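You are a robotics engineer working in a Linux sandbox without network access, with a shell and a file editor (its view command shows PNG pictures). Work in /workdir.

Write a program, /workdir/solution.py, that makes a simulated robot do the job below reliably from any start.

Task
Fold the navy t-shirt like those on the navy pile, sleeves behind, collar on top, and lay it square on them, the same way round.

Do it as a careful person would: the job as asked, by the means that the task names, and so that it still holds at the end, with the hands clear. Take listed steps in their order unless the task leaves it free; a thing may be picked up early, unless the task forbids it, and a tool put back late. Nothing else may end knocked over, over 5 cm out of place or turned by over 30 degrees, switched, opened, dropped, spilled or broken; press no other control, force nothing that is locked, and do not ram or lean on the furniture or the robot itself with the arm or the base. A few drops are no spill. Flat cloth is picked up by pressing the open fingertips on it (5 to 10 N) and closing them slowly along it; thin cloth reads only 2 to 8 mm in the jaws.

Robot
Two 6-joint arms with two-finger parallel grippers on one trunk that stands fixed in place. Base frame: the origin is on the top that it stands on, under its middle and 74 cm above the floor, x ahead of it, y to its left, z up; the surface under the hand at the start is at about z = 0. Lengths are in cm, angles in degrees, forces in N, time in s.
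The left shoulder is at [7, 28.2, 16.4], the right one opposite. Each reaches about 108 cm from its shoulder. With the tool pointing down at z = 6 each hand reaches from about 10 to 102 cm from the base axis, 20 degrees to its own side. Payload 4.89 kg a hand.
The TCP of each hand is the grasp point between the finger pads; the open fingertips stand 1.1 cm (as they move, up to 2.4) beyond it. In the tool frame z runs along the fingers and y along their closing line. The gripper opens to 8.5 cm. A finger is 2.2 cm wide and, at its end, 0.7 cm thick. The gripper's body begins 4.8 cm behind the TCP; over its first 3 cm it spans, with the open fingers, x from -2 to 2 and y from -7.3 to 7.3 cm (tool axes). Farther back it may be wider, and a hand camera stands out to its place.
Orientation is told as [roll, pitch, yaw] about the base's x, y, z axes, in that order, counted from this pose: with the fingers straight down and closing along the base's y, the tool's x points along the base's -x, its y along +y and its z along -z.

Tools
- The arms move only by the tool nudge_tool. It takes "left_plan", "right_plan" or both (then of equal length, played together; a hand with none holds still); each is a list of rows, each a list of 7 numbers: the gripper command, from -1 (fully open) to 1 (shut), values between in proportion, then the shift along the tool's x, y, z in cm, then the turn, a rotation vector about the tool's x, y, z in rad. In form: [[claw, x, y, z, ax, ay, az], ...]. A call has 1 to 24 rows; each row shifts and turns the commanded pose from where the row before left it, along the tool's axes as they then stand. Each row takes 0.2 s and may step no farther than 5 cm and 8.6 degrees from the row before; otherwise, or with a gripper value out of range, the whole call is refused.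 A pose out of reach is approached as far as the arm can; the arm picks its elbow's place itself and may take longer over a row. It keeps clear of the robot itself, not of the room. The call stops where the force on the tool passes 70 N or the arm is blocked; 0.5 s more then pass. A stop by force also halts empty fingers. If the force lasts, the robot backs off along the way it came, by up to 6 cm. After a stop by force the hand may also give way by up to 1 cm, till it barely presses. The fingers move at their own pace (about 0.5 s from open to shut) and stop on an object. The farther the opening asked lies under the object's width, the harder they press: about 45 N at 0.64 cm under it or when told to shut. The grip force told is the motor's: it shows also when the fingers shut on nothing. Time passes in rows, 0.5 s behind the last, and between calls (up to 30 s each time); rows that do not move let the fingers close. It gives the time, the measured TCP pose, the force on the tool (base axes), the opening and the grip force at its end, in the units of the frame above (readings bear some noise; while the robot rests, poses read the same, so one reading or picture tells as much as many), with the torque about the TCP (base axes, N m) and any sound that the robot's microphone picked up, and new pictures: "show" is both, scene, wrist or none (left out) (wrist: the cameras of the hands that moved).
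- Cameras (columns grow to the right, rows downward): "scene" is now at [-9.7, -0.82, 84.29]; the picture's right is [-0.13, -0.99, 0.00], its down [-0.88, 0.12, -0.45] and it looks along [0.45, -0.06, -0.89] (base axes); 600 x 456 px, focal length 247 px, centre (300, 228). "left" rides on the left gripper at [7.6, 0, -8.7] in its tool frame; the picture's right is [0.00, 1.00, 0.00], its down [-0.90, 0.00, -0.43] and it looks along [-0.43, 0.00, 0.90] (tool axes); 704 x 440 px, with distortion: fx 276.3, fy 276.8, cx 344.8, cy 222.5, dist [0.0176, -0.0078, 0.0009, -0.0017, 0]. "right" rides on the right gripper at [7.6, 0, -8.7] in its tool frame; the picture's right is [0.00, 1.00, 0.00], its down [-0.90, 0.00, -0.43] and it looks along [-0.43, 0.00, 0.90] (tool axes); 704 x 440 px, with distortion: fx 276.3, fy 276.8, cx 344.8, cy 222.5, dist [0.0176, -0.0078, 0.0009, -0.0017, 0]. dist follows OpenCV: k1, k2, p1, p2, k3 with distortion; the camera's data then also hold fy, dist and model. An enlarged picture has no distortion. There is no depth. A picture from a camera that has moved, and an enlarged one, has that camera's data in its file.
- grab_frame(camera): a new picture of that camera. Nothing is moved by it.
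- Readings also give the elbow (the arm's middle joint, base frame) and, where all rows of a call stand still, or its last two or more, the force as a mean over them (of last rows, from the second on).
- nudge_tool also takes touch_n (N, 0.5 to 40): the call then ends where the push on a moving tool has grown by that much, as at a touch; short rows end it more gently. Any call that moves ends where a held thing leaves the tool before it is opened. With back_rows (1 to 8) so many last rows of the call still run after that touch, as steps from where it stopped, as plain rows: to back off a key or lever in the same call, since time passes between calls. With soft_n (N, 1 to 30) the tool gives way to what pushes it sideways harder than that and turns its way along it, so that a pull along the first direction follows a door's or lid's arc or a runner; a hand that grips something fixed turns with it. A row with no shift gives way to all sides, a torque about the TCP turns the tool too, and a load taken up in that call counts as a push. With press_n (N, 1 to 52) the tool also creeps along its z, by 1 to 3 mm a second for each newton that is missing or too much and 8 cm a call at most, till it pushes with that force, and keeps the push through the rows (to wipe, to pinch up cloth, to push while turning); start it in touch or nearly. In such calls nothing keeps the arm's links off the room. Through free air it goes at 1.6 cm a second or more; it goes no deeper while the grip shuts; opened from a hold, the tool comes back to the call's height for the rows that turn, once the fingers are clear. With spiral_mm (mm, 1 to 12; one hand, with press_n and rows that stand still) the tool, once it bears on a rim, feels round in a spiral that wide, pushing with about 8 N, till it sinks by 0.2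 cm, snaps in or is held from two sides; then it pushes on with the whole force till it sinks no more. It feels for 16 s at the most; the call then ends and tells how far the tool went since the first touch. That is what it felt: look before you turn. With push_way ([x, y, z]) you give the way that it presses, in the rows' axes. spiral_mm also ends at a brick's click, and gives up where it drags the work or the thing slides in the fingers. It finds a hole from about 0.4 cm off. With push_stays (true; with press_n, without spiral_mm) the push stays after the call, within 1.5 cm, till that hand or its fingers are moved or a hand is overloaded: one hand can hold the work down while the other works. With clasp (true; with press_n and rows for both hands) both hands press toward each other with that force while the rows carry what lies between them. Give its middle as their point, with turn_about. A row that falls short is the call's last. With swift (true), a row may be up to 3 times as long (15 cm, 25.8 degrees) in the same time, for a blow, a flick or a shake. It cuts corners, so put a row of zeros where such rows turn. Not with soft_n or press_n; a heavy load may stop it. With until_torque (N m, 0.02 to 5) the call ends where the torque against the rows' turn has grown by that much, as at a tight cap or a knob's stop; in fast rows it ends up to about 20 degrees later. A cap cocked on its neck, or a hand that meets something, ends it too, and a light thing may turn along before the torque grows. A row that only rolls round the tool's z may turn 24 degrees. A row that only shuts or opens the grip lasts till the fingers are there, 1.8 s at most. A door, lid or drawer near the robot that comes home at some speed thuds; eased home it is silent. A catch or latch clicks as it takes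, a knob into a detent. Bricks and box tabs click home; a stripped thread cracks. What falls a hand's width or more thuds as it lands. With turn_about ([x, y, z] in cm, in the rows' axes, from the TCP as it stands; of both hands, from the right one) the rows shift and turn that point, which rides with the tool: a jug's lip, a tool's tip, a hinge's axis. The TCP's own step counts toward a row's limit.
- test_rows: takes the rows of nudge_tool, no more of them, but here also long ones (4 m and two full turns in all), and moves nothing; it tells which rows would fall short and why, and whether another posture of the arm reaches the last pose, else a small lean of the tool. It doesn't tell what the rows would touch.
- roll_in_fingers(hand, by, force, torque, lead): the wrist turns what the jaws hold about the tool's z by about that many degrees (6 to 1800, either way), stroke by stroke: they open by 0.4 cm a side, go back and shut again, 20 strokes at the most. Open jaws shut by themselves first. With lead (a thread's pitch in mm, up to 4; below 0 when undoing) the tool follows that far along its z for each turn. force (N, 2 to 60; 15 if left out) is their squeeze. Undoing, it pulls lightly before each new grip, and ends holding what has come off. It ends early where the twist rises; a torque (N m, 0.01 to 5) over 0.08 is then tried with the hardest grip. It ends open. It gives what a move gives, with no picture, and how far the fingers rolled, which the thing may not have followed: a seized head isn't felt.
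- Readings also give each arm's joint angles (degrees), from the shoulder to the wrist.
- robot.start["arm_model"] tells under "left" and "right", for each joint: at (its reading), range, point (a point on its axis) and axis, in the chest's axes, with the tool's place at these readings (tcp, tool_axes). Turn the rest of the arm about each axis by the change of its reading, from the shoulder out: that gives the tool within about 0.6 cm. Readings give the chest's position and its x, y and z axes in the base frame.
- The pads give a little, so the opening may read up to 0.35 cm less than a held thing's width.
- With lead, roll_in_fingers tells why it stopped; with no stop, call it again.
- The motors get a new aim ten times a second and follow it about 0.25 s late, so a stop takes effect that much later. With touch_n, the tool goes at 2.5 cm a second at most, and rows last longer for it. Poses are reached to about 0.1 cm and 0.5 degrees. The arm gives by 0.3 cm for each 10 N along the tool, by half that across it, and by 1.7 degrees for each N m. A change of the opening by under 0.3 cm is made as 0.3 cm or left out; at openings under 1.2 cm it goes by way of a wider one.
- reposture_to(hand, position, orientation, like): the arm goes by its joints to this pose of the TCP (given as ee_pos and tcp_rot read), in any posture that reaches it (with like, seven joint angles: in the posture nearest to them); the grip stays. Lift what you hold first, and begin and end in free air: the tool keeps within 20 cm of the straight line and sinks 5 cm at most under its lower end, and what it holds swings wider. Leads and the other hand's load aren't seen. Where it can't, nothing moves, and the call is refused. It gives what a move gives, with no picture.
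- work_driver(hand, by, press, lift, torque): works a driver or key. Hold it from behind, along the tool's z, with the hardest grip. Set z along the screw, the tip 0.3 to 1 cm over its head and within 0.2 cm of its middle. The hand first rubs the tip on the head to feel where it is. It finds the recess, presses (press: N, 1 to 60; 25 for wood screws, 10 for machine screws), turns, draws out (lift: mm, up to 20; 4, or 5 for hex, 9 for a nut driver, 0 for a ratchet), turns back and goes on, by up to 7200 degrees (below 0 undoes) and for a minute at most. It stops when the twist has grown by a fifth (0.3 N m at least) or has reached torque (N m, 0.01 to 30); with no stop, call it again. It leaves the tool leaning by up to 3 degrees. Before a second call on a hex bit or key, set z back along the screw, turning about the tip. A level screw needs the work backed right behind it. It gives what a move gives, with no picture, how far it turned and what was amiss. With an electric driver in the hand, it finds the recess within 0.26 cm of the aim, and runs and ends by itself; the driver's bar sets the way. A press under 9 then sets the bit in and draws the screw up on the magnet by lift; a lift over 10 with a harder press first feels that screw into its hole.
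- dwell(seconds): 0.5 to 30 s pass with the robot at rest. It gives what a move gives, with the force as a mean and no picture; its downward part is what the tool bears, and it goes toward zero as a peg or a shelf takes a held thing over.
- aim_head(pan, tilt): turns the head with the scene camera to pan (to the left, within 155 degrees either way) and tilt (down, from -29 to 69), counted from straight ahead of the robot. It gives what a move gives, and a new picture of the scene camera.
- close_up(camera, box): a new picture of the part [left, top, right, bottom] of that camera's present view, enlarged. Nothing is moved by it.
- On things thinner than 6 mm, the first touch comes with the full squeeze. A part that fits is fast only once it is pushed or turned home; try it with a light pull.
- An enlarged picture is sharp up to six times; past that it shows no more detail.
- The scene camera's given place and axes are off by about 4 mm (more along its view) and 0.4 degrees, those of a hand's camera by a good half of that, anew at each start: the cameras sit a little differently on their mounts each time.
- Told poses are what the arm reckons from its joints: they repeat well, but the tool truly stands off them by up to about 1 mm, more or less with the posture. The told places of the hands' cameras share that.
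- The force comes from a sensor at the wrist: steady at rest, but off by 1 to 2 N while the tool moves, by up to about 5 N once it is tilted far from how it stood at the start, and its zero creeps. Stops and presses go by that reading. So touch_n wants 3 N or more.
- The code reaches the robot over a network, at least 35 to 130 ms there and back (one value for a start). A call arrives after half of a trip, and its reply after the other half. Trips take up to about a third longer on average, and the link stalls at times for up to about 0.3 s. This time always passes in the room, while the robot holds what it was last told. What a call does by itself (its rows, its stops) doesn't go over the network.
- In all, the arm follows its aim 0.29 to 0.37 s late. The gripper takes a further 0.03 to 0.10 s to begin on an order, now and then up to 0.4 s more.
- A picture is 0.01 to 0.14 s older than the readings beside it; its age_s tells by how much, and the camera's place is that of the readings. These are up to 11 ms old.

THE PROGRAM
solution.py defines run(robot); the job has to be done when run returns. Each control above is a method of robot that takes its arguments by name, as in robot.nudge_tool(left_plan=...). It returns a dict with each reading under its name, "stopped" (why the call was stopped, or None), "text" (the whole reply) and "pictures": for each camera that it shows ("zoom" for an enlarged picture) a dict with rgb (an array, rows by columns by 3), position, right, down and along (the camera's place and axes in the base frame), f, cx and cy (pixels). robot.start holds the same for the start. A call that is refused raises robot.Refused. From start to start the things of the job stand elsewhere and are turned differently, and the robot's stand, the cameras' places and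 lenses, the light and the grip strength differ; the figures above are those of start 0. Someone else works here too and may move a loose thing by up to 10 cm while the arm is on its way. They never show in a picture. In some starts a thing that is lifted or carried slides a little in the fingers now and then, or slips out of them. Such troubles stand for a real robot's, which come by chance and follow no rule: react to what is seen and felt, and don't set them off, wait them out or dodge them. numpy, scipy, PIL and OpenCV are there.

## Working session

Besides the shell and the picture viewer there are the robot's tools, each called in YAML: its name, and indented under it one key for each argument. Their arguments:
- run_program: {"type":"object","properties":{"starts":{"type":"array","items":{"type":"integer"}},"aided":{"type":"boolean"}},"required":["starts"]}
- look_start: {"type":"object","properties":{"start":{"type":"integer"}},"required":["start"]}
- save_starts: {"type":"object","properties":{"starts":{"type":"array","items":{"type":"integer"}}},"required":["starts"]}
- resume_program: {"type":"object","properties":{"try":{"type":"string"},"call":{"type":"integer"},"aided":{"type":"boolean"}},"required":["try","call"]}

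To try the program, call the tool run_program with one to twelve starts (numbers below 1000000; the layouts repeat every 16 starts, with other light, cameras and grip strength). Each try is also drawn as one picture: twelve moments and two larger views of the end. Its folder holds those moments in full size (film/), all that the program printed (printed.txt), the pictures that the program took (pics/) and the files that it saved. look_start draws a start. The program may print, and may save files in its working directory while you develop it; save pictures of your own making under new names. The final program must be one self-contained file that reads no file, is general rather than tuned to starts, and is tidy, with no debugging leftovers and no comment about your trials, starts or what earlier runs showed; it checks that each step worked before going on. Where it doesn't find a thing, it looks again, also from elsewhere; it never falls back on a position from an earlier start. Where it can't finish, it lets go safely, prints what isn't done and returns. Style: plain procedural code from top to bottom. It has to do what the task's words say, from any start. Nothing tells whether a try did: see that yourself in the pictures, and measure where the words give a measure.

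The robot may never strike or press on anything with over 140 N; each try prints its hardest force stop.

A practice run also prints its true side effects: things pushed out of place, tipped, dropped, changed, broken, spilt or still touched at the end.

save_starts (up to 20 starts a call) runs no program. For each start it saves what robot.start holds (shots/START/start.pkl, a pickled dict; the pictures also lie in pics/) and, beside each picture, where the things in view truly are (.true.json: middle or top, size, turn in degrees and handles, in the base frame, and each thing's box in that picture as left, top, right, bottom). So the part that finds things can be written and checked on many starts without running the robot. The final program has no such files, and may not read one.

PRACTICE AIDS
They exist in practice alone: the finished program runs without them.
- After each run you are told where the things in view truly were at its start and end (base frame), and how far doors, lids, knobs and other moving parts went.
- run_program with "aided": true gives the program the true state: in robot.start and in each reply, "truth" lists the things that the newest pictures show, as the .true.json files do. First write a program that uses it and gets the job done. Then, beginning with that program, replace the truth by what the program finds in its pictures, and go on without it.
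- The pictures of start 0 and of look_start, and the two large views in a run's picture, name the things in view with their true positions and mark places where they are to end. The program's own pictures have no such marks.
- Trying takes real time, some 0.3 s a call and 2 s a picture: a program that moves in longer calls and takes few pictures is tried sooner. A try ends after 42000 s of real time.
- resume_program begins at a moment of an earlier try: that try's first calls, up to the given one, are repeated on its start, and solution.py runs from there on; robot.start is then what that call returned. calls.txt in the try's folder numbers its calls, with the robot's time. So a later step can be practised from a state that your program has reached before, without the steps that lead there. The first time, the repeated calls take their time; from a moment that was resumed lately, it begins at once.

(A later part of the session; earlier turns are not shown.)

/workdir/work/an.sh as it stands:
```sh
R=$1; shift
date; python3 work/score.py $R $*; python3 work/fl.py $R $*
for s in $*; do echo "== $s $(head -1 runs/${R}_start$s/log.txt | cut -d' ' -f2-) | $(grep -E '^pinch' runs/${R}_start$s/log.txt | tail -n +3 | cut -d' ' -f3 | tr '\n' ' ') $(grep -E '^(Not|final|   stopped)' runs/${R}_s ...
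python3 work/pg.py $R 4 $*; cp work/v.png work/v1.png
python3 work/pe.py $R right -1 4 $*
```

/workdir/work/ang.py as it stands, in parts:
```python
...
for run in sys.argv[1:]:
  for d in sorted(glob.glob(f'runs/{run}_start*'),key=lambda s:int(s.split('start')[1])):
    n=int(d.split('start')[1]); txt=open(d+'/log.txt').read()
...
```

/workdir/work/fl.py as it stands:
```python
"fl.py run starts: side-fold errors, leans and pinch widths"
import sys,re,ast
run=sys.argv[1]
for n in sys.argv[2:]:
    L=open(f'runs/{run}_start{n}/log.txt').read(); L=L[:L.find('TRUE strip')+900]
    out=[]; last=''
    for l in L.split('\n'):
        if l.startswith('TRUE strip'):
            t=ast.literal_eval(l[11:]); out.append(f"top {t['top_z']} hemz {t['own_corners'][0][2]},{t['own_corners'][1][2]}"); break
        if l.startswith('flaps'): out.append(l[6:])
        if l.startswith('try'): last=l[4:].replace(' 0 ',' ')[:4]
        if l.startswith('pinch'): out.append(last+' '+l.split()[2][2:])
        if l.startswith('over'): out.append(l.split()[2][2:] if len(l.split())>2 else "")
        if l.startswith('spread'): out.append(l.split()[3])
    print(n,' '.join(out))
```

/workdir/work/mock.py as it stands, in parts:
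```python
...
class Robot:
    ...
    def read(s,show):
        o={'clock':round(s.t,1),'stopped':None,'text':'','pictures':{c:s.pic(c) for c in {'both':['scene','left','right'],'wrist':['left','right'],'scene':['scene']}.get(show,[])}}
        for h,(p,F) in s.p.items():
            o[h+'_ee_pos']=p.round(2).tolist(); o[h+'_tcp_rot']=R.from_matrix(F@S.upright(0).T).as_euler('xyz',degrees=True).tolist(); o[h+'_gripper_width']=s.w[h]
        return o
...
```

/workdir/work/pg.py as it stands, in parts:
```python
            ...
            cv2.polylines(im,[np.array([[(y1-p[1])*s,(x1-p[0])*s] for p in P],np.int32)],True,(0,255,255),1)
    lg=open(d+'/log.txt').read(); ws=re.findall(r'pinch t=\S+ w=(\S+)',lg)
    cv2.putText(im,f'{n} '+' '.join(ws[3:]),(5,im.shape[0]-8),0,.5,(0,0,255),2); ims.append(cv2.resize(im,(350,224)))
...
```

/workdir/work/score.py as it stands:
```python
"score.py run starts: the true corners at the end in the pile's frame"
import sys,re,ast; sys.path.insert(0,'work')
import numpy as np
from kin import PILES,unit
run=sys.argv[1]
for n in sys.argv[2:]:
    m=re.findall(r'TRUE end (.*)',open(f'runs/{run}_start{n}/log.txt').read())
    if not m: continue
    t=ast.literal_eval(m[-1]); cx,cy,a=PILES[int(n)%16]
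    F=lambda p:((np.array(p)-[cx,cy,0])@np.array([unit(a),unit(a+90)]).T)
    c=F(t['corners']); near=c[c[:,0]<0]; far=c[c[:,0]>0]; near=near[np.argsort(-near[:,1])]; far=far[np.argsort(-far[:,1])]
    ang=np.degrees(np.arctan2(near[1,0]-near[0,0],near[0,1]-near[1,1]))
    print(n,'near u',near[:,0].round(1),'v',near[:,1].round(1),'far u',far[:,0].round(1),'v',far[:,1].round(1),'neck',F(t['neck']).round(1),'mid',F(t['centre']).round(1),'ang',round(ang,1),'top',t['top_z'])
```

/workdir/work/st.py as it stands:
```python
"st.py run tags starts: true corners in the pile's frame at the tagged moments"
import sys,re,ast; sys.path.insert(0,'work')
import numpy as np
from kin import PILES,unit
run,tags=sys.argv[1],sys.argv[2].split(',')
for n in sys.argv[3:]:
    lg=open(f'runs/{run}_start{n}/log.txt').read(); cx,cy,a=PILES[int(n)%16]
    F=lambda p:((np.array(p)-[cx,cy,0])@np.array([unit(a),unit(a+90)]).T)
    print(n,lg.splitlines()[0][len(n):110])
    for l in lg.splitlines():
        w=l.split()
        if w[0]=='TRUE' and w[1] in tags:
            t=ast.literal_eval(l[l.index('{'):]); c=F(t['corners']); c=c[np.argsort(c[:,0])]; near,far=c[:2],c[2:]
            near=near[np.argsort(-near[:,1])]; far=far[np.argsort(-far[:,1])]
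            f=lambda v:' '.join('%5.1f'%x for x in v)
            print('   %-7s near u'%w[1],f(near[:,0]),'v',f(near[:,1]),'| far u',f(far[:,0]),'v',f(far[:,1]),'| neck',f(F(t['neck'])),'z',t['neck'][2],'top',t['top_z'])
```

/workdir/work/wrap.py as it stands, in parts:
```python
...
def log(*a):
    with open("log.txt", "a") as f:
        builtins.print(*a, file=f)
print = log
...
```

```bash
cd /workdir && S="5 11 29 1 12 4 3 7 13 6 10 15"; python3 work/st.py 026 laid,freed,end $S | cut -c1-130; for s in $S; do echo "-- $s: $(sed -n '/^hang/,$p' runs/026_start$s/log.txt | grep -h -E '^collar|^touch|^spread|Not done|end pose|stopped|^final' | cut -c1-110| tr '\n' ';')"; done; sh work/an.sh 026 $S | grep '^==' | sed 's/{.*}//'
```

```text
5  {}
   laid    near u -10.3 -10.2 v   8.1  -9.8 | far u   5.2   4.7 v   8.9  -9.6 | neck   2.7  -0.7 z 8.1 top 11.9
   freed   near u  -9.2  -9.0 v   8.2  -9.6 | far u   9.1  10.0 v   9.1  -9.3 | neck   9.3   1.3 z 13.1 top 17.6
   end     near u  -6.6  -7.6 v   9.1  -7.9 | far u  14.0   9.7 v   7.1  -9.7 | neck  10.5   0.2 z 6.5 top 11.8
   end     near u  -5.6  -6.9 v   9.5  -7.6 | far u  13.7  10.3 v   6.7  -9.6 | neck  10.6  -0.3 z 6.6 top 12.1
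   end     near u  -5.6  -7.0 v   9.6  -7.7 | far u  13.9  11.2 v   6.8  -9.0 | neck  11.1  -0.9 z 6.3 top 12.0
11  {}
   laid    near u -10.2 -10.6 v   9.9  -8.9 | far u   6.6   5.3 v   8.5  -9.8 | neck   3.5  -0.5 z 8.0 top 10.2
   freed   near u -10.3 -10.7 v  10.0  -8.9 | far u   9.6   8.9 v   8.7  -9.1 | neck  10.1  -0.5 z 6.8 top 9.6
   end     near u -10.3 -10.7 v  10.0  -8.9 | far u   9.6   9.0 v   8.9  -9.1 | neck  10.0  -0.6 z 6.6 top 9.6
   end     near u -10.3 -10.7 v  10.0  -8.9 | far u   9.5   9.0 v   8.8  -9.1 | neck  10.0  -0.6 z 6.6 top 9.6
   end     near u -10.3 -10.7 v  10.0  -8.8 | far u   9.6   8.6 v   9.0  -9.4 | neck  10.0  -0.6 z 6.6 top 9.5
29  {}
   laid    near u  -9.4  -9.3 v   8.5  -9.6 | far u   5.3   5.1 v   8.1 -10.2 | neck   2.5  -0.8 z 8.1 top 10.9
   freed   near u  -8.4  -8.5 v   8.8  -9.5 | far u   8.9  11.0 v   8.3  -7.5 | neck   9.0   0.2 z 13.8 top 17.5
   end     near u  -8.1  -8.4 v   8.9  -9.3 | far u  11.0  10.5 v   9.9  -8.7 | neck  11.6   0.6 z 5.8 top 10.5
1  {'COLLAR': {'opening': 5.5, 'push': ((0.8, 0.4), (1.1, 8)), 'hold': -1.3, 'stroke': 7.0, 'ease': 1.0}}
   laid    near u -10.8 -10.7 v   9.1  -9.7 | far u   5.4   4.9 v   9.1  -9.7 | neck   3.2   0.0 z 8.3 top 10.2
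   freed   near u -10.8 -10.7 v   9.2  -9.7 | far u   8.8   8.8 v   9.1  -9.2 | neck   9.9   0.6 z 6.8 top 9.7
   end     near u -10.8 -10.6 v   9.2  -9.7 | far u   9.2   8.8 v   9.2  -9.5 | neck   9.9   0.6 z 6.4 top 9.3
12  {'COLLAR': {'opening': 5.5, 'push': ((0.8, 0.4), (1.1, 8)), 'hold': -1.3, 'stroke': 7.0, 'ease': 1.0}}
   laid    near u  -9.5 -10.7 v   9.2  -9.6 | far u   6.8   6.1 v   8.3 -10.2 | neck   3.9  -0.6 z 8.0 top 10.4
   freed   near u  -9.6 -10.5 v   9.2  -9.6 | far u   8.8   8.7 v   9.1  -9.7 | neck   5.8  -0.2 z 8.1 top 11.5
   end     near u  -9.6 -10.4 v   9.2  -9.6 | far u   9.6   8.7 v   8.8  -9.7 | neck  10.7   0.1 z 6.4 top 9.7
4  {'COLLAR': {'opening': 5.5, 'push': ((0.8, 0.4), (1.1, 8)), 'hold': -1.3, 'stroke': 7.0, 'ease': 1.0}}
   laid    near u  -9.4 -11.5 v   9.5  -9.2 | far u   6.2   5.1 v   9.0 -10.6 | neck   2.7  -0.4 z 7.9 top 10.6
   freed   near u  -9.4 -11.3 v   9.5  -9.2 | far u   9.0   8.2 v   9.7 -10.1 | neck   9.8  -0.2 z 6.4 top 9.8
   end     near u  -9.4 -11.3 v   9.5  -9.1 | far u   9.1   8.2 v   9.8 -10.2 | neck   9.8  -0.2 z 6.4 top 9.7
3  {'COLLAR': {'opening': 5.5, 'push': ((0.8, 0.4), (1.1, 8)), 'hold': -2.0, 'stroke': 7.5, 'ease': 1.0, 'force
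   laid    near u -11.3 -11.4 v   9.9  -9.2 | far u   5.8   6.0 v   8.6  -9.3 | neck   3.5  -0.5 z 8.1 top 10.7
   freed   near u -11.3 -11.5 v   9.9  -9.2 | far u   7.6   8.9 v   8.9  -8.1 | neck   5.4  -0.1 z 8.7 top 11.6
   end     near u -11.3 -11.4 v   9.9  -9.2 | far u   9.1   9.1 v   8.3  -8.7 | neck   9.4  -0.1 z 6.4 top 9.4
   end     near u -11.3 -11.3 v   9.9  -9.2 | far u   9.2   9.2 v   8.4  -8.7 | neck   9.5  -0.1 z 6.4 top 9.3
   end     near u -11.2 -11.3 v   9.8  -9.2 | far u   9.4   9.2 v   8.3  -8.7 | neck   9.6  -0.1 z 6.4 top 9.3
7  {'COLLAR': {'opening': 5.5, 'push': ((0.8, 0.4), (1.1, 8)), 'hold': -2.0, 'stroke': 7.5, 'ease': 1.0, 'force
   laid    near u -11.4 -11.4 v   9.4  -9.7 | far u   7.1   5.3 v   7.9  -9.3 | neck   3.7  -0.5 z 8.3 top 10.1
   freed   near u -11.5 -11.5 v   9.4  -9.7 | far u   7.4   8.6 v   9.4  -7.9 | neck   5.1  -0.4 z 8.4 top 10.9
   end     near u -11.5 -11.4 v   9.4  -9.7 | far u   8.8   9.1 v   9.1  -8.2 | neck   9.5  -0.2 z 6.5 top 9.8
   end     near u -11.4 -11.4 v   9.4  -9.7 | far u   8.7   9.2 v   9.5  -8.3 | neck   9.6  -0.3 z 6.4 top 9.7
   end     near u -11.4 -11.4 v   9.4  -9.7 | far u   8.7   9.3 v   9.5  -8.2 | neck   9.7  -0.3 z 6.4 top 9.7
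13  {'COLLAR': {'opening': 5.5, 'push': ((0.8, 0.4), (1.1, 8)), 'hold': -2.0, 'stroke': 7.5, 'ease': 1.0, 'forc
   laid    near u -10.3  -9.5 v   8.8 -10.3 | far u   6.8   5.4 v  10.0  -9.4 | neck   3.7  -0.8 z 8.1 top 11.0
   freed   near u -10.4  -9.4 v   8.7 -10.4 | far u   8.5  10.0 v  10.4  -7.9 | neck   5.5  -0.6 z 7.9 top 11.7
   end     near u -10.4  -9.5 v   8.6 -10.4 | far u   8.6   9.9 v  10.4  -8.7 | neck  10.1  -0.7 z 6.9 top 9.5
6  {'COLLAR': {'opening': 5.5, 'push': ((3.0, 0), (4.0, 8)), 'hold': -1.3, 'stroke': 7.0, 'ease': 0.7, 'force':
   laid    near u  -8.5 -10.9 v  11.0  -6.8 | far u   5.8   5.4 v   9.4  -8.6 | neck   3.3   0.7 z 8.2 top 10.5
   freed   near u  -8.7 -11.0 v  11.1  -6.7 | far u   9.9   8.6 v   8.7  -7.8 | neck   5.9   1.3 z 9.8 top 11.8
   end     near u  -8.7 -11.0 v  11.1  -6.7 | far u  10.8   8.7 v   9.1  -8.1 | neck  10.5   1.4 z 6.7 top 9.8
10  {'COLLAR': {'opening': 5.5, 'push': ((3.0, 0), (4.0, 8)), 'hold': -1.3, 'stroke': 7.0, 'ease': 0.7, 'force'
   laid    near u -10.6 -10.7 v   9.4  -9.4 | far u   6.0   5.5 v   8.8 -10.9 | neck   3.1  -0.8 z 7.8 top 10.4
   freed   near u -10.6 -10.5 v   9.5  -9.3 | far u   8.9   8.2 v   9.5  -9.9 | neck   6.7  -0.1 z 9.0 top 11.5
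   end     near u -10.6 -10.5 v   9.5  -9.3 | far u   8.9   8.3 v   9.5 -10.4 | neck  10.0  -0.3 z 6.4 top 9.9
15  {'COLLAR': {'opening': 5.5, 'push': ((3.0, 0), (4.0, 8)), 'hold': -1.3, 'stroke': 7.0, 'ease': 0.7, 'force'
   laid    near u -10.6 -10.5 v   9.7  -9.1 | far u   6.2   4.9 v   9.0  -9.5 | neck   3.0  -0.6 z 7.8 top 10.5
   freed   near u -10.6 -10.5 v   9.7  -9.2 | far u   8.8   9.0 v   9.7  -8.6 | neck   5.8  -0.0 z 8.7 top 11.7
   end     near u -10.6 -10.5 v   9.7  -9.2 | far u   9.2   9.0 v   9.5  -8.9 | neck   9.6  -0.3 z 6.5 top 9.7
-- 5: end pose 15;touch t=107.9 w=0.81,0.81 z=10.24,10.52 ;spread t=117.4 w=7.0,7.03 z=9.09,9.5  [(0.9, -0.9, 0.12), (0.3, 0.7, 0.09)];collar 0.83;spread t=133.7 w=7.0,7.08 z=9.01,9.49  [(0.9, -1.0, 0.13), (0.4, 0.4, 0.08)];collar 0.64;spread t=149.6 w=7.03,7.08 z=9.0,9.54  [(2.8, -0.6, 0.24), (0.6, -0.1, 0.02)];collar 0.55;Not done: the t-shirt's collar does not lie flat;
-- 11: end pose 0;touch t=118.8 w=0.88,0.8 z=10.2,10.09 ;spread t=128.0 w=7.04,7.04 z=8.84,9.16  [(2.5, -1.8, 0.04), (0.9, -0.8, -0.05)];collar 0.38;spread t=144.9 w=7.12,7.0 z=8.84,9.16  [(2.5, -2.1, 0.07), (0.7, -0.7, -0.02)];collar 0.34;spread t=162.6 w=7.08,7.04 z=8.84,9.05  [(2.4, -1.7, 0.1), (1.0, -1.3, -0.06)];collar 0.31;final 0.9 0.5;
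-- 29: end pose 15;touch t=108.5 w=0.72,0.83 z=9.98,10.2 ;spread t=118.5 w=7.09,7.09 z=8.62,9.0  [(3.1, -1.5, 0.27), (1.3, -2.4, -0.16)];collar 0.18;final 0.7 2.1;
-- 1: end pose 0;touch t=109.7 w=0.82,0.82 z=10.15,10.03 ;spread t=119.2 w=7.11,7.07 z=8.94,9.22  [(1.9, -1.1, 0.08), (0.1, -0.7, -0.04)];collar 0.17;final 0.6 0.2;
-- 12: end pose 0;touch t=119.2 w=0.8,0.8 z=10.08,10.15 ;spread t=128.0 w=7.07,7.01 z=8.88,9.93  [(1.1, -0.7, 0.06), (-0.1, -0.5, -0.06)];collar 0.15;final 1.0 0.2;
-- 4: end pose 0;touch t=108.6 w=0.84,0.81 z=10.24,10.36 ;spread t=117.3 w=7.13,7.05 z=8.87,10.26  [(2.1, -1.2, -0.0), (0.7, 1.1, 0.14)];collar 0.15;final 1.1 0.2;
-- 3: end pose 0;touch t=106.7 w=0.84,0.73 z=10.28,10.5 ;spread t=115.4 w=7.67,7.56 z=8.65,8.83  [(3.7, -2.6, 0.14), (1.8, -1.2, 0.06)];collar 0.57;spread t=133.7 w=7.67,7.59 z=8.62,8.79  [(4.6, -2.9, 0.18), (2.3, -1.6, 0.05)];collar 0.6;spread t=151.7 w=7.67,7.64 z=8.66,8.79  [(3.8, -3.2, 0.06), (2.6, -1.7, 0.01)];collar 0.48;Not done: the t-shirt's collar does not lie flat;
-- 7: end pose 0;touch t=106.8 w=0.56,0.56 z=10.19,10.28 ;spread t=115.5 w=7.59,7.56 z=8.6,8.73  [(6.0, -2.8, 0.29), (2.3, -1.0, 0.16)];collar 0.41;spread t=132.5 w=7.59,7.56 z=8.6,8.72  [(5.3, -3.0, 0.22), (3.2, -1.4, 0.13)];collar 0.37;spread t=151.0 w=7.59,7.59 z=8.65,8.79  [(4.7, -3.1, 0.16), (2.3, -1.0, 0.13)];collar 0.32;final 0.7 0.3;
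-- 13: end pose 15;touch t=106.8 w=0.75,0.75 z=10.46,10.49 ;spread t=115.4 w=7.62,7.62 z=8.82,8.85  [(3.6, -1.2, 0.12), (4.3, -2.1, 0.23)];collar 0.13;final 1.3 0.8;
-- 6: end pose 0;touch t=109.1 w=0.64,0.64 z=10.14,10.25 ;spread t=117.6 w=7.05,7.12 z=8.91,8.95  [(3.9, -1.1, 0.2), (3.5, -2.1, 0.13)];collar 0.12;final 2.4 2.3;
-- 10: end pose 0;touch t=108.5 w=0.81,0.81 z=10.22,10.3 ;spread t=117.6 w=7.05,7.13 z=8.71,8.89  [(4.9, -2.5, 0.13), (3.5, -1.3, 0.11)];collar 0.28;final 1.3 0.2;
-- 15: end pose 0;touch t=105.0 w=0.81,0.84 z=10.21,10.3 ;spread t=114.8 w=7.13,7.08 z=8.8,8.87  [(4.8, -2.0, 0.19), (3.6, -1.8, 0.14)];collar 0.15;final 0.9 0.6;
== 5  | w=0.36,0.45 w=0.87,0.84  Not done: the t-shirt's collar does not lie flat 
== 11  | w=0.4,0.36 w=0.96,0.84  final 0.9 0.5 
== 29  | w=0.32,0.32 w=0.79,0.83  final 0.7 2.1 
== 1  | w=0.27,0.27 w=0.85,0.85  final 0.6 0.2 
== 12  | w=0.32,0.32 w=0.88,0.8  final 1.0 0.2 
== 4  | w=0.32,0.32 w=0.89,0.84  final 1.1 0.2 
== 3  | w=0.32,0.49 w=1.0,0.92  Not done: the t-shirt's collar does not lie flat 
== 7  | w=0.32,0.32 w=0.66,0.73  final 0.7 0.3 
== 13  | w=0.31,0.41 w=0.85,0.82  final 1.3 0.8 
== 6  | w=0.4,0.33 w=0.68,0.72  final 2.4 2.3 
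== 10  | w=0.32,0.35 w=0.84,0.84  final 1.3 0.2 
== 15  | w=0.32,0.32 w=0.84,0.84  final 0.9 0.6 
```

View /workdir/work/v.png

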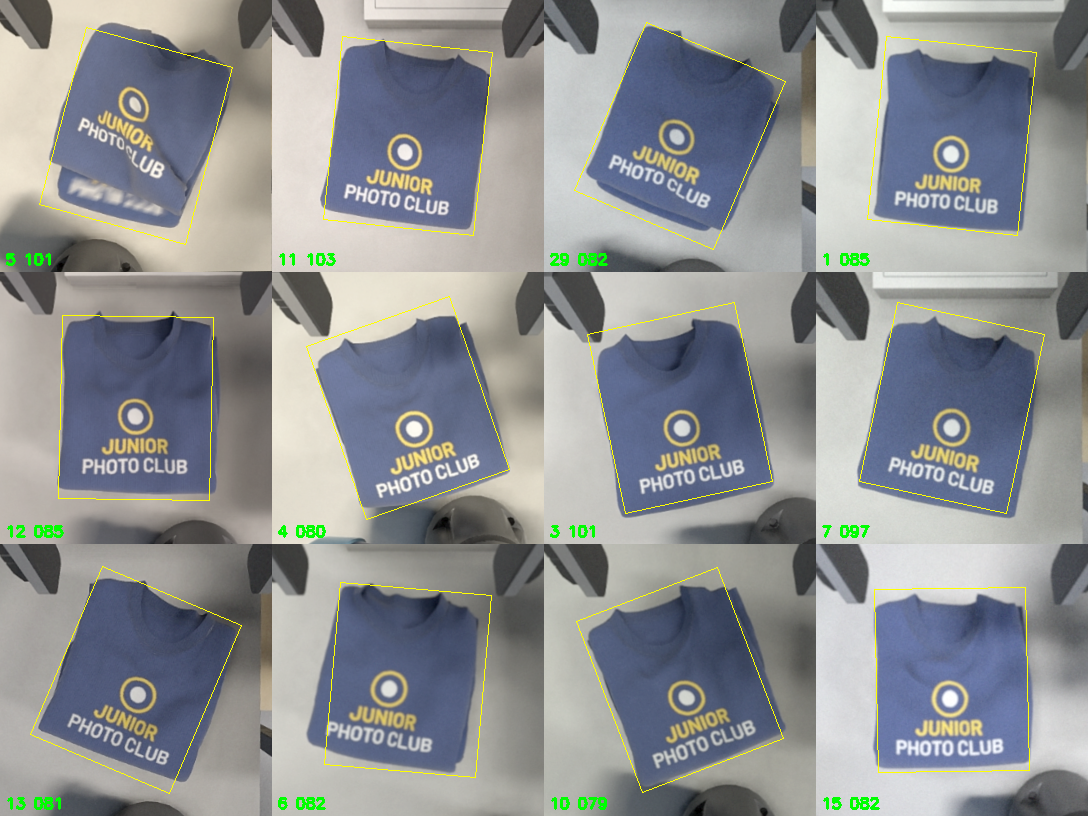

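```bash
cd /workdir && for s in 5 29 6; do ls runs/026_start$s/pics/*.png | sed 's/.*pics.//' | tr '\n' ' ' | tail -c 420; echo; done; sed -n '/TRUE packet/,$p' runs/026_start6/log.txt | cut -c1-250 | head -24; cat work/crop.py
```

```text
7_right.png 021_left.png 021_right.png 032_left.png 032_right.png 034_left.png 034_right.png 045_left.png 045_right.png 053_left.png 053_right.png 054_right.png 056_scene.png 059_left.png 059_right.png 063_left.png 063_right.png 065_scene.png 073_left.png 074_right.png 076_left.png 077_right.png 082_left.png 082_right.png 083_right.png 091_left.png 091_right.png 092_right.png 100_left.png 100_right.png 101_right.png 
02_right.png 003_left.png 003_right.png 006_left.png 006_right.png 017_left.png 017_right.png 019_left.png 019_right.png 030_left.png 030_right.png 032_left.png 032_right.png 043_left.png 043_right.png 051_left.png 051_right.png 052_right.png 054_scene.png 057_left.png 057_right.png 061_left.png 061_right.png 064_scene.png 071_left.png 072_right.png 075_left.png 076_right.png 081_left.png 081_right.png 082_right.png 
02_right.png 003_left.png 003_right.png 009_left.png 009_right.png 020_left.png 020_right.png 022_left.png 022_right.png 033_left.png 033_right.png 035_left.png 035_right.png 046_left.png 046_right.png 054_left.png 054_right.png 055_right.png 057_scene.png 059_left.png 059_right.png 063_left.png 063_right.png 065_scene.png 071_left.png 072_right.png 074_left.png 075_right.png 080_left.png 080_right.png 082_right.png 
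TRUE packet {'centre': [46.0, 12.7, 1.2], 'corners': [[57.8, 21.3, 0.4], [35.4, 21.2, 1.7], [37.9, 3.6, 1.1], [57.8, 3.1, 0.8]], 'own_corners': [[54.6, 11.3, 0.9], [54.1, 18.2, 1.5], [49.5, 8.5, 0.9], [50.6, 17.3, 0.9]], 'neck': [58.5, 12.1, 0.2], 't
shape [48.  12.2  0. ] 3.7 24.3 19.9 [10.89 11.82] 0.882
spin t=80.5 w=8.68,8.48 z=1.88,25.94 
   stopped: stopped in row 3 (left hand): the held thing left the tool; the commanded pose is now the measured one
shape [49.4 11.5  0. ] 178.4 24.4 20.3 [11.58 11.  ] 0.87
TRUE spun {'centre': [50.2, 12.0, 1.2], 'corners': [[38.8, 22.1, 0.8], [38.4, 3.9, 0.3], [60.8, 3.2, 1.5], [58.5, 20.8, 1.0]], 'own_corners': [[41.7, 13.9, 0.8], [42.0, 7.0, 1.5], [46.9, 16.5, 0.9], [45.4, 7.7, 0.9]], 'neck': [37.8, 13.1, 0.2], 'top_
shape [ 35.  -26.8   0. ] -4.2 22.1 18.3 [10.3  10.81] 0.914
scene pile [ 33.5 -27.4   0. ] -3.7 23.2 18.4
shape [49.4 11.5  0. ] 178.4 24.4 20.3 [11.58 11.  ] 0.87
neck [ 4.  -6.4] -0.0 5.6
end pose 0
wrong left 0.0
wrong right 0.0
pinch t=94.8 w=0.68,0.72 z=2.8,2.81 
behind left [0.7, 0.0, 0.0, 0.0, 0.0, 0.0]
behind right [0.2, 0.0, 0.0, 0.0, 0.0, 0.0]
hang t=99.3 w=0.64,0.64 z=29.31,29.39 
scene pile [ 33.5 -27.4   0. ] -2.2 23.2 17.9
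end pose 0
laid t=107.4 w=0.64,0.64 z=10.34,10.3 
touch t=109.1 w=0.64,0.64 z=10.14,10.25 
TRUE laid {'centre': [34.2, -25.9, 7.5], 'corners': [[27.6, -15.3, 8.6], [23.7, -32.8, 7.6], [39.7, -36.0, 7.3], [41.7, -18.1, 7.0]], 'own_corners': [[42.9, -25.6, 8.6], [40.1, -32.7, 8.7], [37.0, -22.5, 8.1], [37.4, -30.8, 6.7]], 'neck': [38.4, -26.
TRUE freed {'centre': [34.3, -25.8, 7.6], 'corners': [[27.4, -15.2, 8.3], [23.6, -32.7, 7.5], [43.0, -35.5, 8.5], [45.7, -19.2, 8.3]], 'own_corners': [[43.3, -25.8, 8.3], [41.8, -32.6, 6.9], [36.9, -22.4, 8.3], [37.4, -30.9, 6.9]], 'neck': [41.1, -26
spread t=117.6 w=7.05,7.12 z=8.91,8.95  [(3.9, -1.1, 0.2), (3.5, -2.1, 0.13)]
import sys,cv2,numpy as np
cols=int(sys.argv[1]); x0,y0,x1,y1=map(int,sys.argv[2].split(',')); sc=float(sys.argv[3]); ims=[]
for f in sys.argv[4:]:
    im=cv2.imread(f)
    if im is None: continue
    im=cv2.resize(im[y0:y1,x0:x1],None,fx=sc,fy=sc,interpolation=cv2.INTER_CUBIC if sc>1 else cv2.INTER_AREA)
    im=(255*(im/255.)**0.7).astype(np.uint8)
    cv2.putText(im,f.split('/')[1].replace('start','')+' '+f.split('/')[-1][:-4],(5,14),0,0.5,(0,255,255),1); ims.append(im)
ims+=[ims[0]*0]*(-len(ims)%cols)
cv2.imwrite('work/v.png',np.vstack([np.hstack(ims[i:i+cols]) for i in range(0,len(ims),cols)]))
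```

```bash
cd /workdir && python3 work/crop.py 4 130,60,574,440 0.75 runs/026_start5/pics/07{3_left,4_right,6_left,7_right}.png runs/026_start29/pics/07{1_left,2_right,5_left,6_right}.png runs/026_start6/pics/0{35_left,46_left,54_left,71_left}.png
```

```text
(no output)
```

View /workdir/work/v.png

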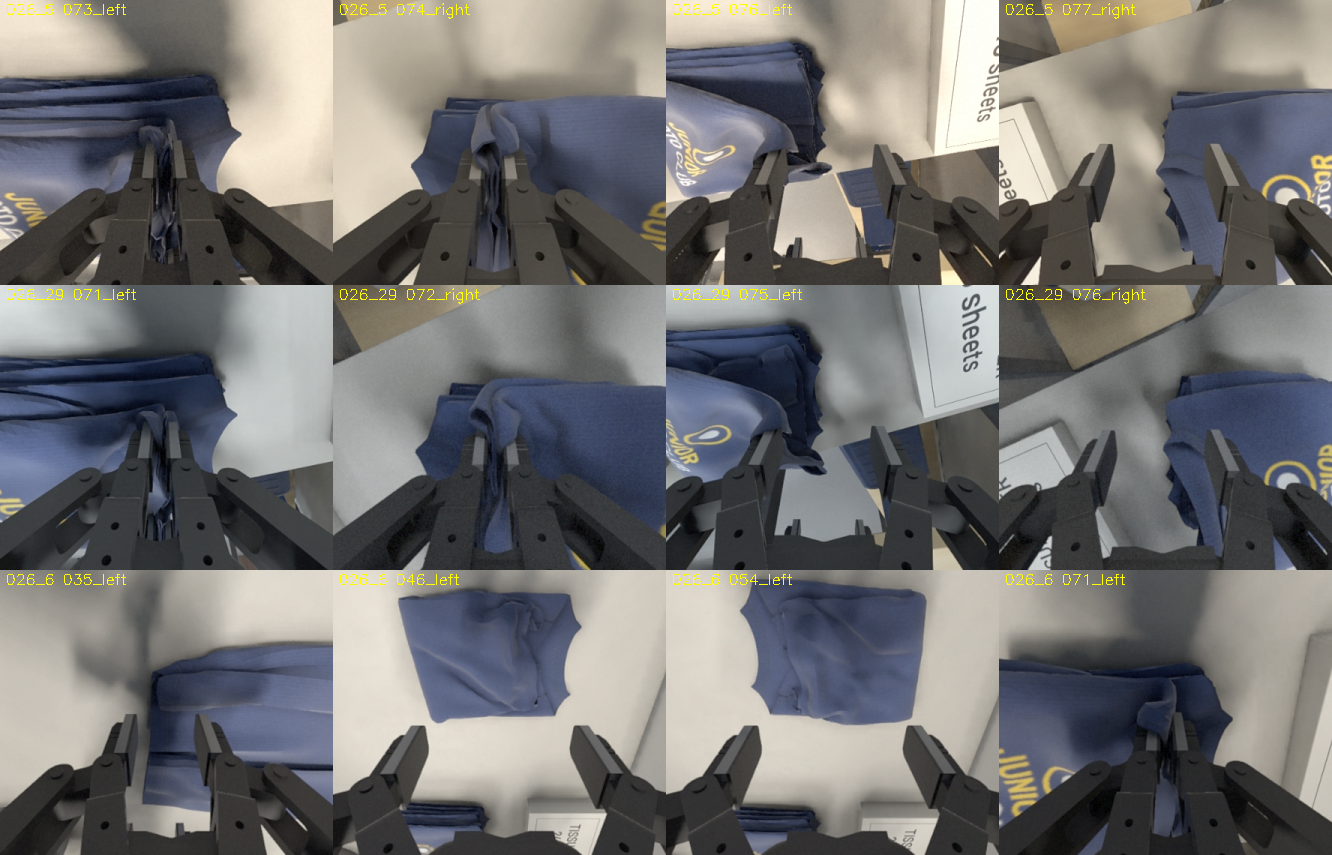

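```bash
cd /workdir && cat > work/hq.py <<'EOF'
"hq.py runs: hem fold quality"
import sys,re,ast,glob
import numpy as np
A=[]
for run in sys.argv[1:]:
  for d in sorted(glob.glob(f'runs/{run}_start*'),key=lambda s:int(s.split('start')[1])):
    lg=open(d+'/log.txt').read(); T={}
    for l in lg.splitlines():
        if l.startswith('TRUE'): T[l.split()[1]]=ast.literal_eval(l[l.index('{'):])
    if 'packet' not in T: continue
    def srt(t):
        c=np.array(t['corners'])[:,:2]; c=c[np.argsort(c[:,0])]; n,f=c[:2],c[2:]; return n[np.argsort(-n[:,1])],f[np.argsort(-f[:,1])]
    n0,f0=srt(T['strip']); n,f=srt(T['packet']); oc=np.array(T['packet']['own_corners']); o0=np.array(T['strip']['own_corners']); nk=T['packet']['neck']
    part=lg.split('TRUE strip')[1].split('TRUE packet')[0]
    w=re.findall(r'pinch t=\S+ w=(\S+)',part); ov=re.findall(r'over t=\S+ w=(\S+)',part); z=re.findall(r'spread t=\S+ w=\S+ z=(\S+)',part)
    sl=np.degrees(np.arctan2(n[1,0]-n[0,0],n[0,1]-n[1,1]))
    row=[sl,nk[0]-oc[0,0],nk[0]-oc[1,0],oc[0,1]-o0[0,1],oc[1,1]-o0[1,1],nk[0]-T['strip']['neck'][0]]; A.append(row)
    print(run,d.split('start')[1].rjust(2),'slant %5.1f setback R %4.1f L %4.1f side %4.1f %4.1f neckmove %4.1f'%tuple(row),'hemw %.1f'%(n0[0,1]-n0[1,1]),w,z,'top',T['packet']['top_z'],re.findall(r'try (\d+)',part)[-1:] )
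print(np.mean(A,0).round(1),np.std(A,0).round(1))
EOF
python3 work/hq.py 024 025 026; for s in runs/021_start*; do head -1 $s/log.txt | cut -c1-100; done
```

```text
024  0 slant   1.2 setback R  3.4 L  3.3 side  0.0  1.4 neckmove -0.2 hemw 18.9 ['0.32,0.32'] ['2.96,3.3'] top 3.3 []
024  1 slant   2.1 setback R  2.7 L  2.7 side  0.4  2.3 neckmove  0.2 hemw 18.9 ['0.37,0.31'] ['3.08,3.01'] top 3.4 []
024  2 slant   0.0 setback R  2.8 L  2.4 side -0.9  2.2 neckmove  0.2 hemw 19.1 ['0.32,0.32'] ['3.16,3.3'] top 3.7 []
024  3 slant   3.1 setback R  3.7 L  4.4 side  1.0  1.3 neckmove  0.1 hemw 18.6 ['0.32,0.27'] ['3.12,3.21'] top 3.7 []
024  4 slant   1.5 setback R  3.1 L  2.6 side  0.2  2.2 neckmove  0.4 hemw 18.5 ['0.35,0.32'] ['3.03,3.25'] top 3.2 []
024  5 slant   1.5 setback R  1.9 L  2.2 side  0.1  1.3 neckmove -0.2 hemw 18.4 ['0.31,0.36'] ['3.16,3.4'] top 3.4 []
024  6 slant  13.7 setback R  1.6 L  3.9 side -0.7  1.8 neckmove  1.2 hemw 18.7 ['0.33,0.33'] ['3.26,2.95'] top 3.2 []
024  8 slant  -2.8 setback R  3.2 L  3.2 side -8.1 -3.6 neckmove  2.3 hemw 13.6 ['0.32,0.36'] ['3.02,3.32'] top 3.6 []
024 10 slant   0.0 setback R  3.8 L  4.0 side -1.5 -0.8 neckmove  0.7 hemw 16.9 ['0.32,0.27'] ['3.17,3.15'] top 3.7 []
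024 13 slant   1.8 setback R  4.0 L  3.3 side -0.2  1.1 neckmove -0.1 hemw 18.1 ['0.31,0.31'] ['3.02,3.13'] top 3.7 []
024 14 slant   2.1 setback R  2.9 L  2.7 side  1.0  1.0 neckmove  0.2 hemw 18.8 ['0.4,0.37'] ['3.45,3.19'] top 3.4 []
024 15 slant   0.3 setback R  2.7 L  3.1 side  0.2  1.3 neckmove  0.4 hemw 18.6 ['0.32,0.41'] ['3.32,3.19'] top 3.5 []
025  1 slant   3.6 setback R  3.2 L  2.6 side  0.6  2.0 neckmove  0.5 hemw 18.3 ['0.31,0.31'] ['3.09,3.15'] top 4.2 ['8']
025  3 slant   5.2 setback R  3.9 L  5.0 side  0.5  0.9 neckmove  0.7 hemw 18.2 ['0.35,0.32'] ['3.02,3.03'] top 3.3 ['8']
025  5 slant   0.7 setback R  2.6 L  2.7 side  0.6  0.9 neckmove  0.2 hemw 18.5 ['0.56,0.36'] ['3.12,3.27'] top 3.8 ['0']
025  7 slant   4.3 setback R  3.9 L  4.8 side -1.5  0.3 neckmove  0.3 hemw 17.9 ['0.32,0.28'] ['3.11,3.25'] top 3.8 ['0']
025  9 slant   6.7 setback R  2.1 L  2.9 side  0.6  2.2 neckmove  0.2 hemw 17.9 ['0.32,0.36'] ['3.12,3.06'] top 4.1 ['0']
025 11 slant  -0.6 setback R  3.7 L  2.3 side -0.4  2.1 neckmove  0.0 hemw 18.8 ['0.32,0.4'] ['3.04,3.15'] top 3.1 ['0']
025 12 slant   1.8 setback R  2.9 L  4.5 side  0.2  2.1 neckmove  0.0 hemw 17.9 ['0.29,0.29'] ['3.08,3.22'] top 4.2 ['0']
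025 14 slant   3.4 setback R  2.9 L  3.5 side  1.2  2.0 neckmove  0.3 hemw 18.6 ['0.31,0.31'] ['3.41,3.14'] top 3.2 ['8']
025 16 slant   0.9 setback R  4.7 L  3.2 side -1.7 -0.6 neckmove  0.3 hemw 17.1 ['0.36,0.24'] ['3.0,2.84'] top 4.8 ['0']
025 18 slant  11.3 setback R  1.3 L  3.5 side -2.1  1.0 neckmove  1.0 hemw 18.7 ['0.35,0.32'] ['3.07,3.17'] top 3.2 ['0']
025 26 slant   2.4 setback R  3.4 L  3.8 side -0.2  2.2 neckmove -0.1 hemw 18.2 ['0.32,0.32'] ['3.08,3.0'] top 3.6 ['0']
025 29 slant   3.2 setback R  3.3 L  3.3 side  0.1  1.3 neckmove  0.3 hemw 18.6 ['0.36,0.32'] ['2.98,3.05'] top 3.7 ['0']
026  1 slant   2.3 setback R  2.7 L  3.1 side  0.0  1.5 neckmove  0.4 hemw 18.4 ['0.27,0.27'] ['3.07,3.02'] top 3.7 ['8']
026  3 slant  -1.5 setback R  4.3 L  3.2 side -1.2  0.6 neckmove  0.6 hemw 18.5 ['0.32,0.49'] ['3.18,3.0'] top 3.6 ['8']
026  4 slant   0.0 setback R  3.4 L  2.7 side  1.3  2.9 neckmove  0.1 hemw 19.0 ['0.32,0.32'] ['3.05,3.34'] top 3.6 ['0']
026  5 slant   2.9 setback R  1.8 L  2.8 side  0.4  0.9 neckmove  0.0 hemw 17.5 ['0.36,0.45'] ['3.09,3.35'] top 3.8 ['0']
026  6 slant   8.1 setback R  3.9 L  4.4 side -1.3 -0.4 neckmove  1.0 hemw 14.6 ['0.4,0.33'] ['3.32,2.73'] top 4.4 ['0']
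026  7 slant   2.1 setback R  3.3 L  4.4 side -0.3  0.8 neckmove  0.4 hemw 18.1 ['0.32,0.32'] ['3.14,3.09'] top 3.4 ['0']
026 10 slant   1.8 setback R  2.9 L  3.1 side  0.6  1.9 neckmove  0.0 hemw 19.0 ['0.32,0.35'] ['3.25,3.29'] top 3.1 ['0']
026 11 slant   0.6 setback R  3.1 L  2.7 side  0.0  0.5 neckmove -0.2 hemw 18.2 ['0.4,0.36'] ['3.07,3.08'] top 3.1 ['0']
026 12 slant   3.2 setback R  3.7 L  3.7 side  0.6  0.0 neckmove  0.2 hemw 18.2 ['0.32,0.32'] ['2.96,3.2'] top 4.2 ['0']
026 13 slant   0.3 setback R  3.0 L  2.3 side -0.3  1.6 neckmove -0.3 hemw 19.4 ['0.31,0.41'] ['3.03,2.96'] top 3.3 ['0']
026 15 slant   4.9 setback R  2.9 L  2.7 side  0.8  1.0 neckmove  0.1 hemw 18.7 ['0.32,0.32'] ['3.27,3.24'] top 3.3 ['8']
026 29 slant   0.6 setback R  3.0 L  3.0 side -0.6  0.4 neckmove  0.2 hemw 18.6 ['0.32,0.32'] ['3.04,3.29'] top 3.6 ['0']
[ 2.6  3.1  3.3 -0.3  1.1  0.3] [3.2 0.7 0.7 1.6 1.2 0.5]
0 {'ss': 0, 'lo': -1.5}
1 {'eh': 1.7, 'epu': 2.6, 'eph': 0.0, 'efw': 1.0}
10 {'eh': 1.7, 'epu': 2.6, 'eph': 0.0, 'efw': 1.0, 'lo': -1.5}
11 {'eh': 1.7, 'epu': 2.6, 'eph': 0.0, 'efw': 1.0, 'ss': 0, 'sg': 0.45}
13 {'sg': 0.45, 'lo': -1.5}
15 {'sg': 0.18}
3 {'ss': 0}
4 {'eh': 1.7, 'epu': 2.6, 'eph': 0.0, 'efw': 1.0, 'ss': 0}
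5 {}
6 {'lo': -1.5}
7 {}
8 {'ss': 0}
```

```bash
cd /workdir && for s in 024_start8 024_start10 026_start6 025_start16; do sed -n '/^side -1/,/TRUE strip/p' runs/$s/log.txt | cut -c1-250 | grep -v '^wrong'; ls runs/$s/pics/*.png | sed 's/.*pics.//' | tr '\n' ' ' | cut -c90-400; echo; done
```

```text
side -1 [15.5 -4.1  0. ] [ 48.7 -12.9   0. ] [ 6.5 15. ]
try 0 0 right
pinch t=38.0 w=0.24,0.36 z=2.65,2.63 
over t=40.9 w=0.24,0.36 z=3.46,3.15 
spread t=47.7 w=5.8,5.8 z=2.77,2.44 
flaps [-5.6 -0.7]
TRUE strip {'centre': [37.8, 12.5, 0.7], 'corners': [[15.2, 21.5, 0.4], [14.7, 7.9, 0.3], [55.9, 1.7, 0.9], [57.5, 20.5, 0.9]], 'own_corners': [[15.3, 12.2, 1.8], [15.5, 15.8, 1.4], [48.2, 7.6, 1.5], [49.2, 15.1, 1.9]], 'neck': [57.7, 11.5, 0.2], 'to
ht.png 010_left.png 010_right.png 016_left.png 016_right.png 021_left.png 021_right.png 023_left.png 023_right.png 029_left.png 029_right.png 034_left.png 034_right.png 042_left.png 042_right.png 043_left.png 043_right.png 045_left.png 045_right.png 047_left.png 047_right.png 053_left.png 053_right.png 058_lef

side -1 [ 15.4 -13.7   0. ] [ 48.9 -22.    0. ] [ 6.4 15.6]
try 0 0 right
pinch t=37.3 w=0.32,0.41 z=2.55,2.66 
over t=40.2 w=0.32,0.41 z=3.47,3.29 
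spread t=47.1 w=5.81,5.83 z=2.82,2.58 
flaps [-2.3 -1. ]
TRUE strip {'centre': [37.9, 3.5, 0.7], 'corners': [[57.1, 12.3, 1.0], [15.7, 12.8, 0.9], [14.6, -4.1, 0.8], [57.3, -5.8, 0.3]], 'own_corners': [[15.3, 0.9, 1.8], [16.2, 6.6, 1.5], [48.6, -0.3, 1.4], [49.4, 8.0, 1.4]], 'neck': [57.8, 2.4, 0.2], 'top_
ht.png 007_left.png 007_right.png 012_left.png 012_right.png 018_left.png 018_right.png 020_left.png 020_right.png 026_left.png 026_right.png 031_left.png 031_right.png 033_left.png 033_right.png 039_left.png 039_right.png 044_left.png 044_right.png 052_left.png 052_right.png 053_right.png 055_scene.png 057_le

side -1 [15.6 -3.7  0. ] [ 49.  -12.3   0. ] [ 4.1 15.7]
try 0 0 right
pinch t=36.5 w=0.36,0.33 z=2.63,2.63 
over t=39.4 w=0.36,0.33 z=3.37,3.12 
spread t=46.2 w=5.84,5.88 z=2.92,2.41  [(2.3, -0.4, -0.05), (1.0, -1.3, -0.07)]
flaps [-4.2 -1.2]
TRUE strip {'centre': [37.7, 13.3, 0.7], 'corners': [[15.6, 20.7, 0.2], [14.2, 6.1, 0.8], [57.0, 3.7, 0.5], [57.2, 21.1, 0.5]], 'own_corners': [[15.2, 12.6, 1.8], [16.2, 18.6, 1.6], [48.2, 8.9, 1.5], [49.6, 17.4, 1.5]], 'neck': [57.5, 11.8, 0.2], 'to
t.png 003_right.png 009_left.png 009_right.png 020_left.png 020_right.png 022_left.png 022_right.png 033_left.png 033_right.png 035_left.png 035_right.png 046_left.png 046_right.png 054_left.png 054_right.png 055_right.png 057_scene.png 059_left.png 059_right.png 063_left.png 063_right.png 065_scene.png 071_le

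side -1 [ 15.1 -14.1   0. ] [ 48.5 -22.9   0. ] [ 6.4 15.4]
try 0 0 right
pinch t=35.8 w=0.24,0.44 z=2.6,2.65 
over t=38.9 w=0.24,0.44 z=3.42,3.17 
spread t=45.8 w=5.8,5.8 z=2.72,2.33 
flaps [-2.1 -0.1]
TRUE strip {'centre': [37.7, 2.4, 0.7], 'corners': [[14.9, 11.3, 0.2], [14.6, -5.8, 0.2], [56.1, -8.1, 0.9], [57.3, 11.0, 0.6]], 'own_corners': [[15.0, -1.6, 1.8], [15.3, 5.4, 1.5], [48.2, -0.8, 1.6], [49.2, 5.2, 1.6]], 'neck': [57.6, 1.8, 0.2], 'top
t.png 004_right.png 006_left.png 006_right.png 017_left.png 017_right.png 019_left.png 019_right.png 030_left.png 030_right.png 032_left.png 032_right.png 043_left.png 043_right.png 051_left.png 051_right.png 052_right.png 054_scene.png 056_left.png 056_right.png 060_left.png 060_right.png 063_scene.png 074_le
```

```bash
cd /workdir && python3 work/crop.py 4 100,20,604,440 0.66 runs/024_start8/pics/0{23_right,29_right,29_left,34_left}.png runs/024_start10/pics/0{20_right,26_right,26_left,31_left}.png runs/026_start6/pics/0{09_left,20_left,22_right,33_left}.png; head -32 runs/026_start6/log.txt | tail -26 | cut -c1-120
```

```text
side 1 [15.5 28.6  0. ] [48.9 37.9  0. ] [ 6.8 15.5]
try 30 0 left
wrong left 0.0
wrong right 0.0
pinch t=16.1 w=0.2,0.23 z=2.82,2.63 
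over t=19.0 w=0.2,0.23 z=3.42,3.04 
spread t=25.8 w=5.88,5.88 z=2.86,2.48  [(4.5, -0.2, 0.3), (1.9, -1.2, 0.04)]
flaps [-3.1 -0.9]
flaps [ 4.1 15.7]
gap 6.6
side -1 [15.6 -3.7  0. ] [ 49.  -12.3   0. ] [ 4.1 15.7]
try 0 0 right
wrong right 0.0
wrong left 0.0
pinch t=36.5 w=0.36,0.33 z=2.63,2.63 
over t=39.4 w=0.36,0.33 z=3.37,3.12 
spread t=46.2 w=5.84,5.88 z=2.92,2.41  [(2.3, -0.4, -0.05), (1.0, -1.3, -0.07)]
flaps [-4.2 -1.2]
TRUE strip {'centre': [37.7, 13.3, 0.7], 'corners': [[15.6, 20.7, 0.2], [14.2, 6.1, 0.8], [57.0, 3.7, 0.5], [57.2, 21.1,
hem [59.1 12.4  0. ] -1.6 18.2 14.4 44.4
try 0 0 left
wrong left 0.0
wrong right 0.0
pinch t=58.4 w=0.4,0.33 z=3.0,2.7 
over t=62.0 w=0.36,0.33 z=3.66,3.59 
spread t=69.2 w=5.84,5.84 z=3.32,2.73  [(0.3, -0.3, 0.02), (2.5, -1.1, 0.09)]
```

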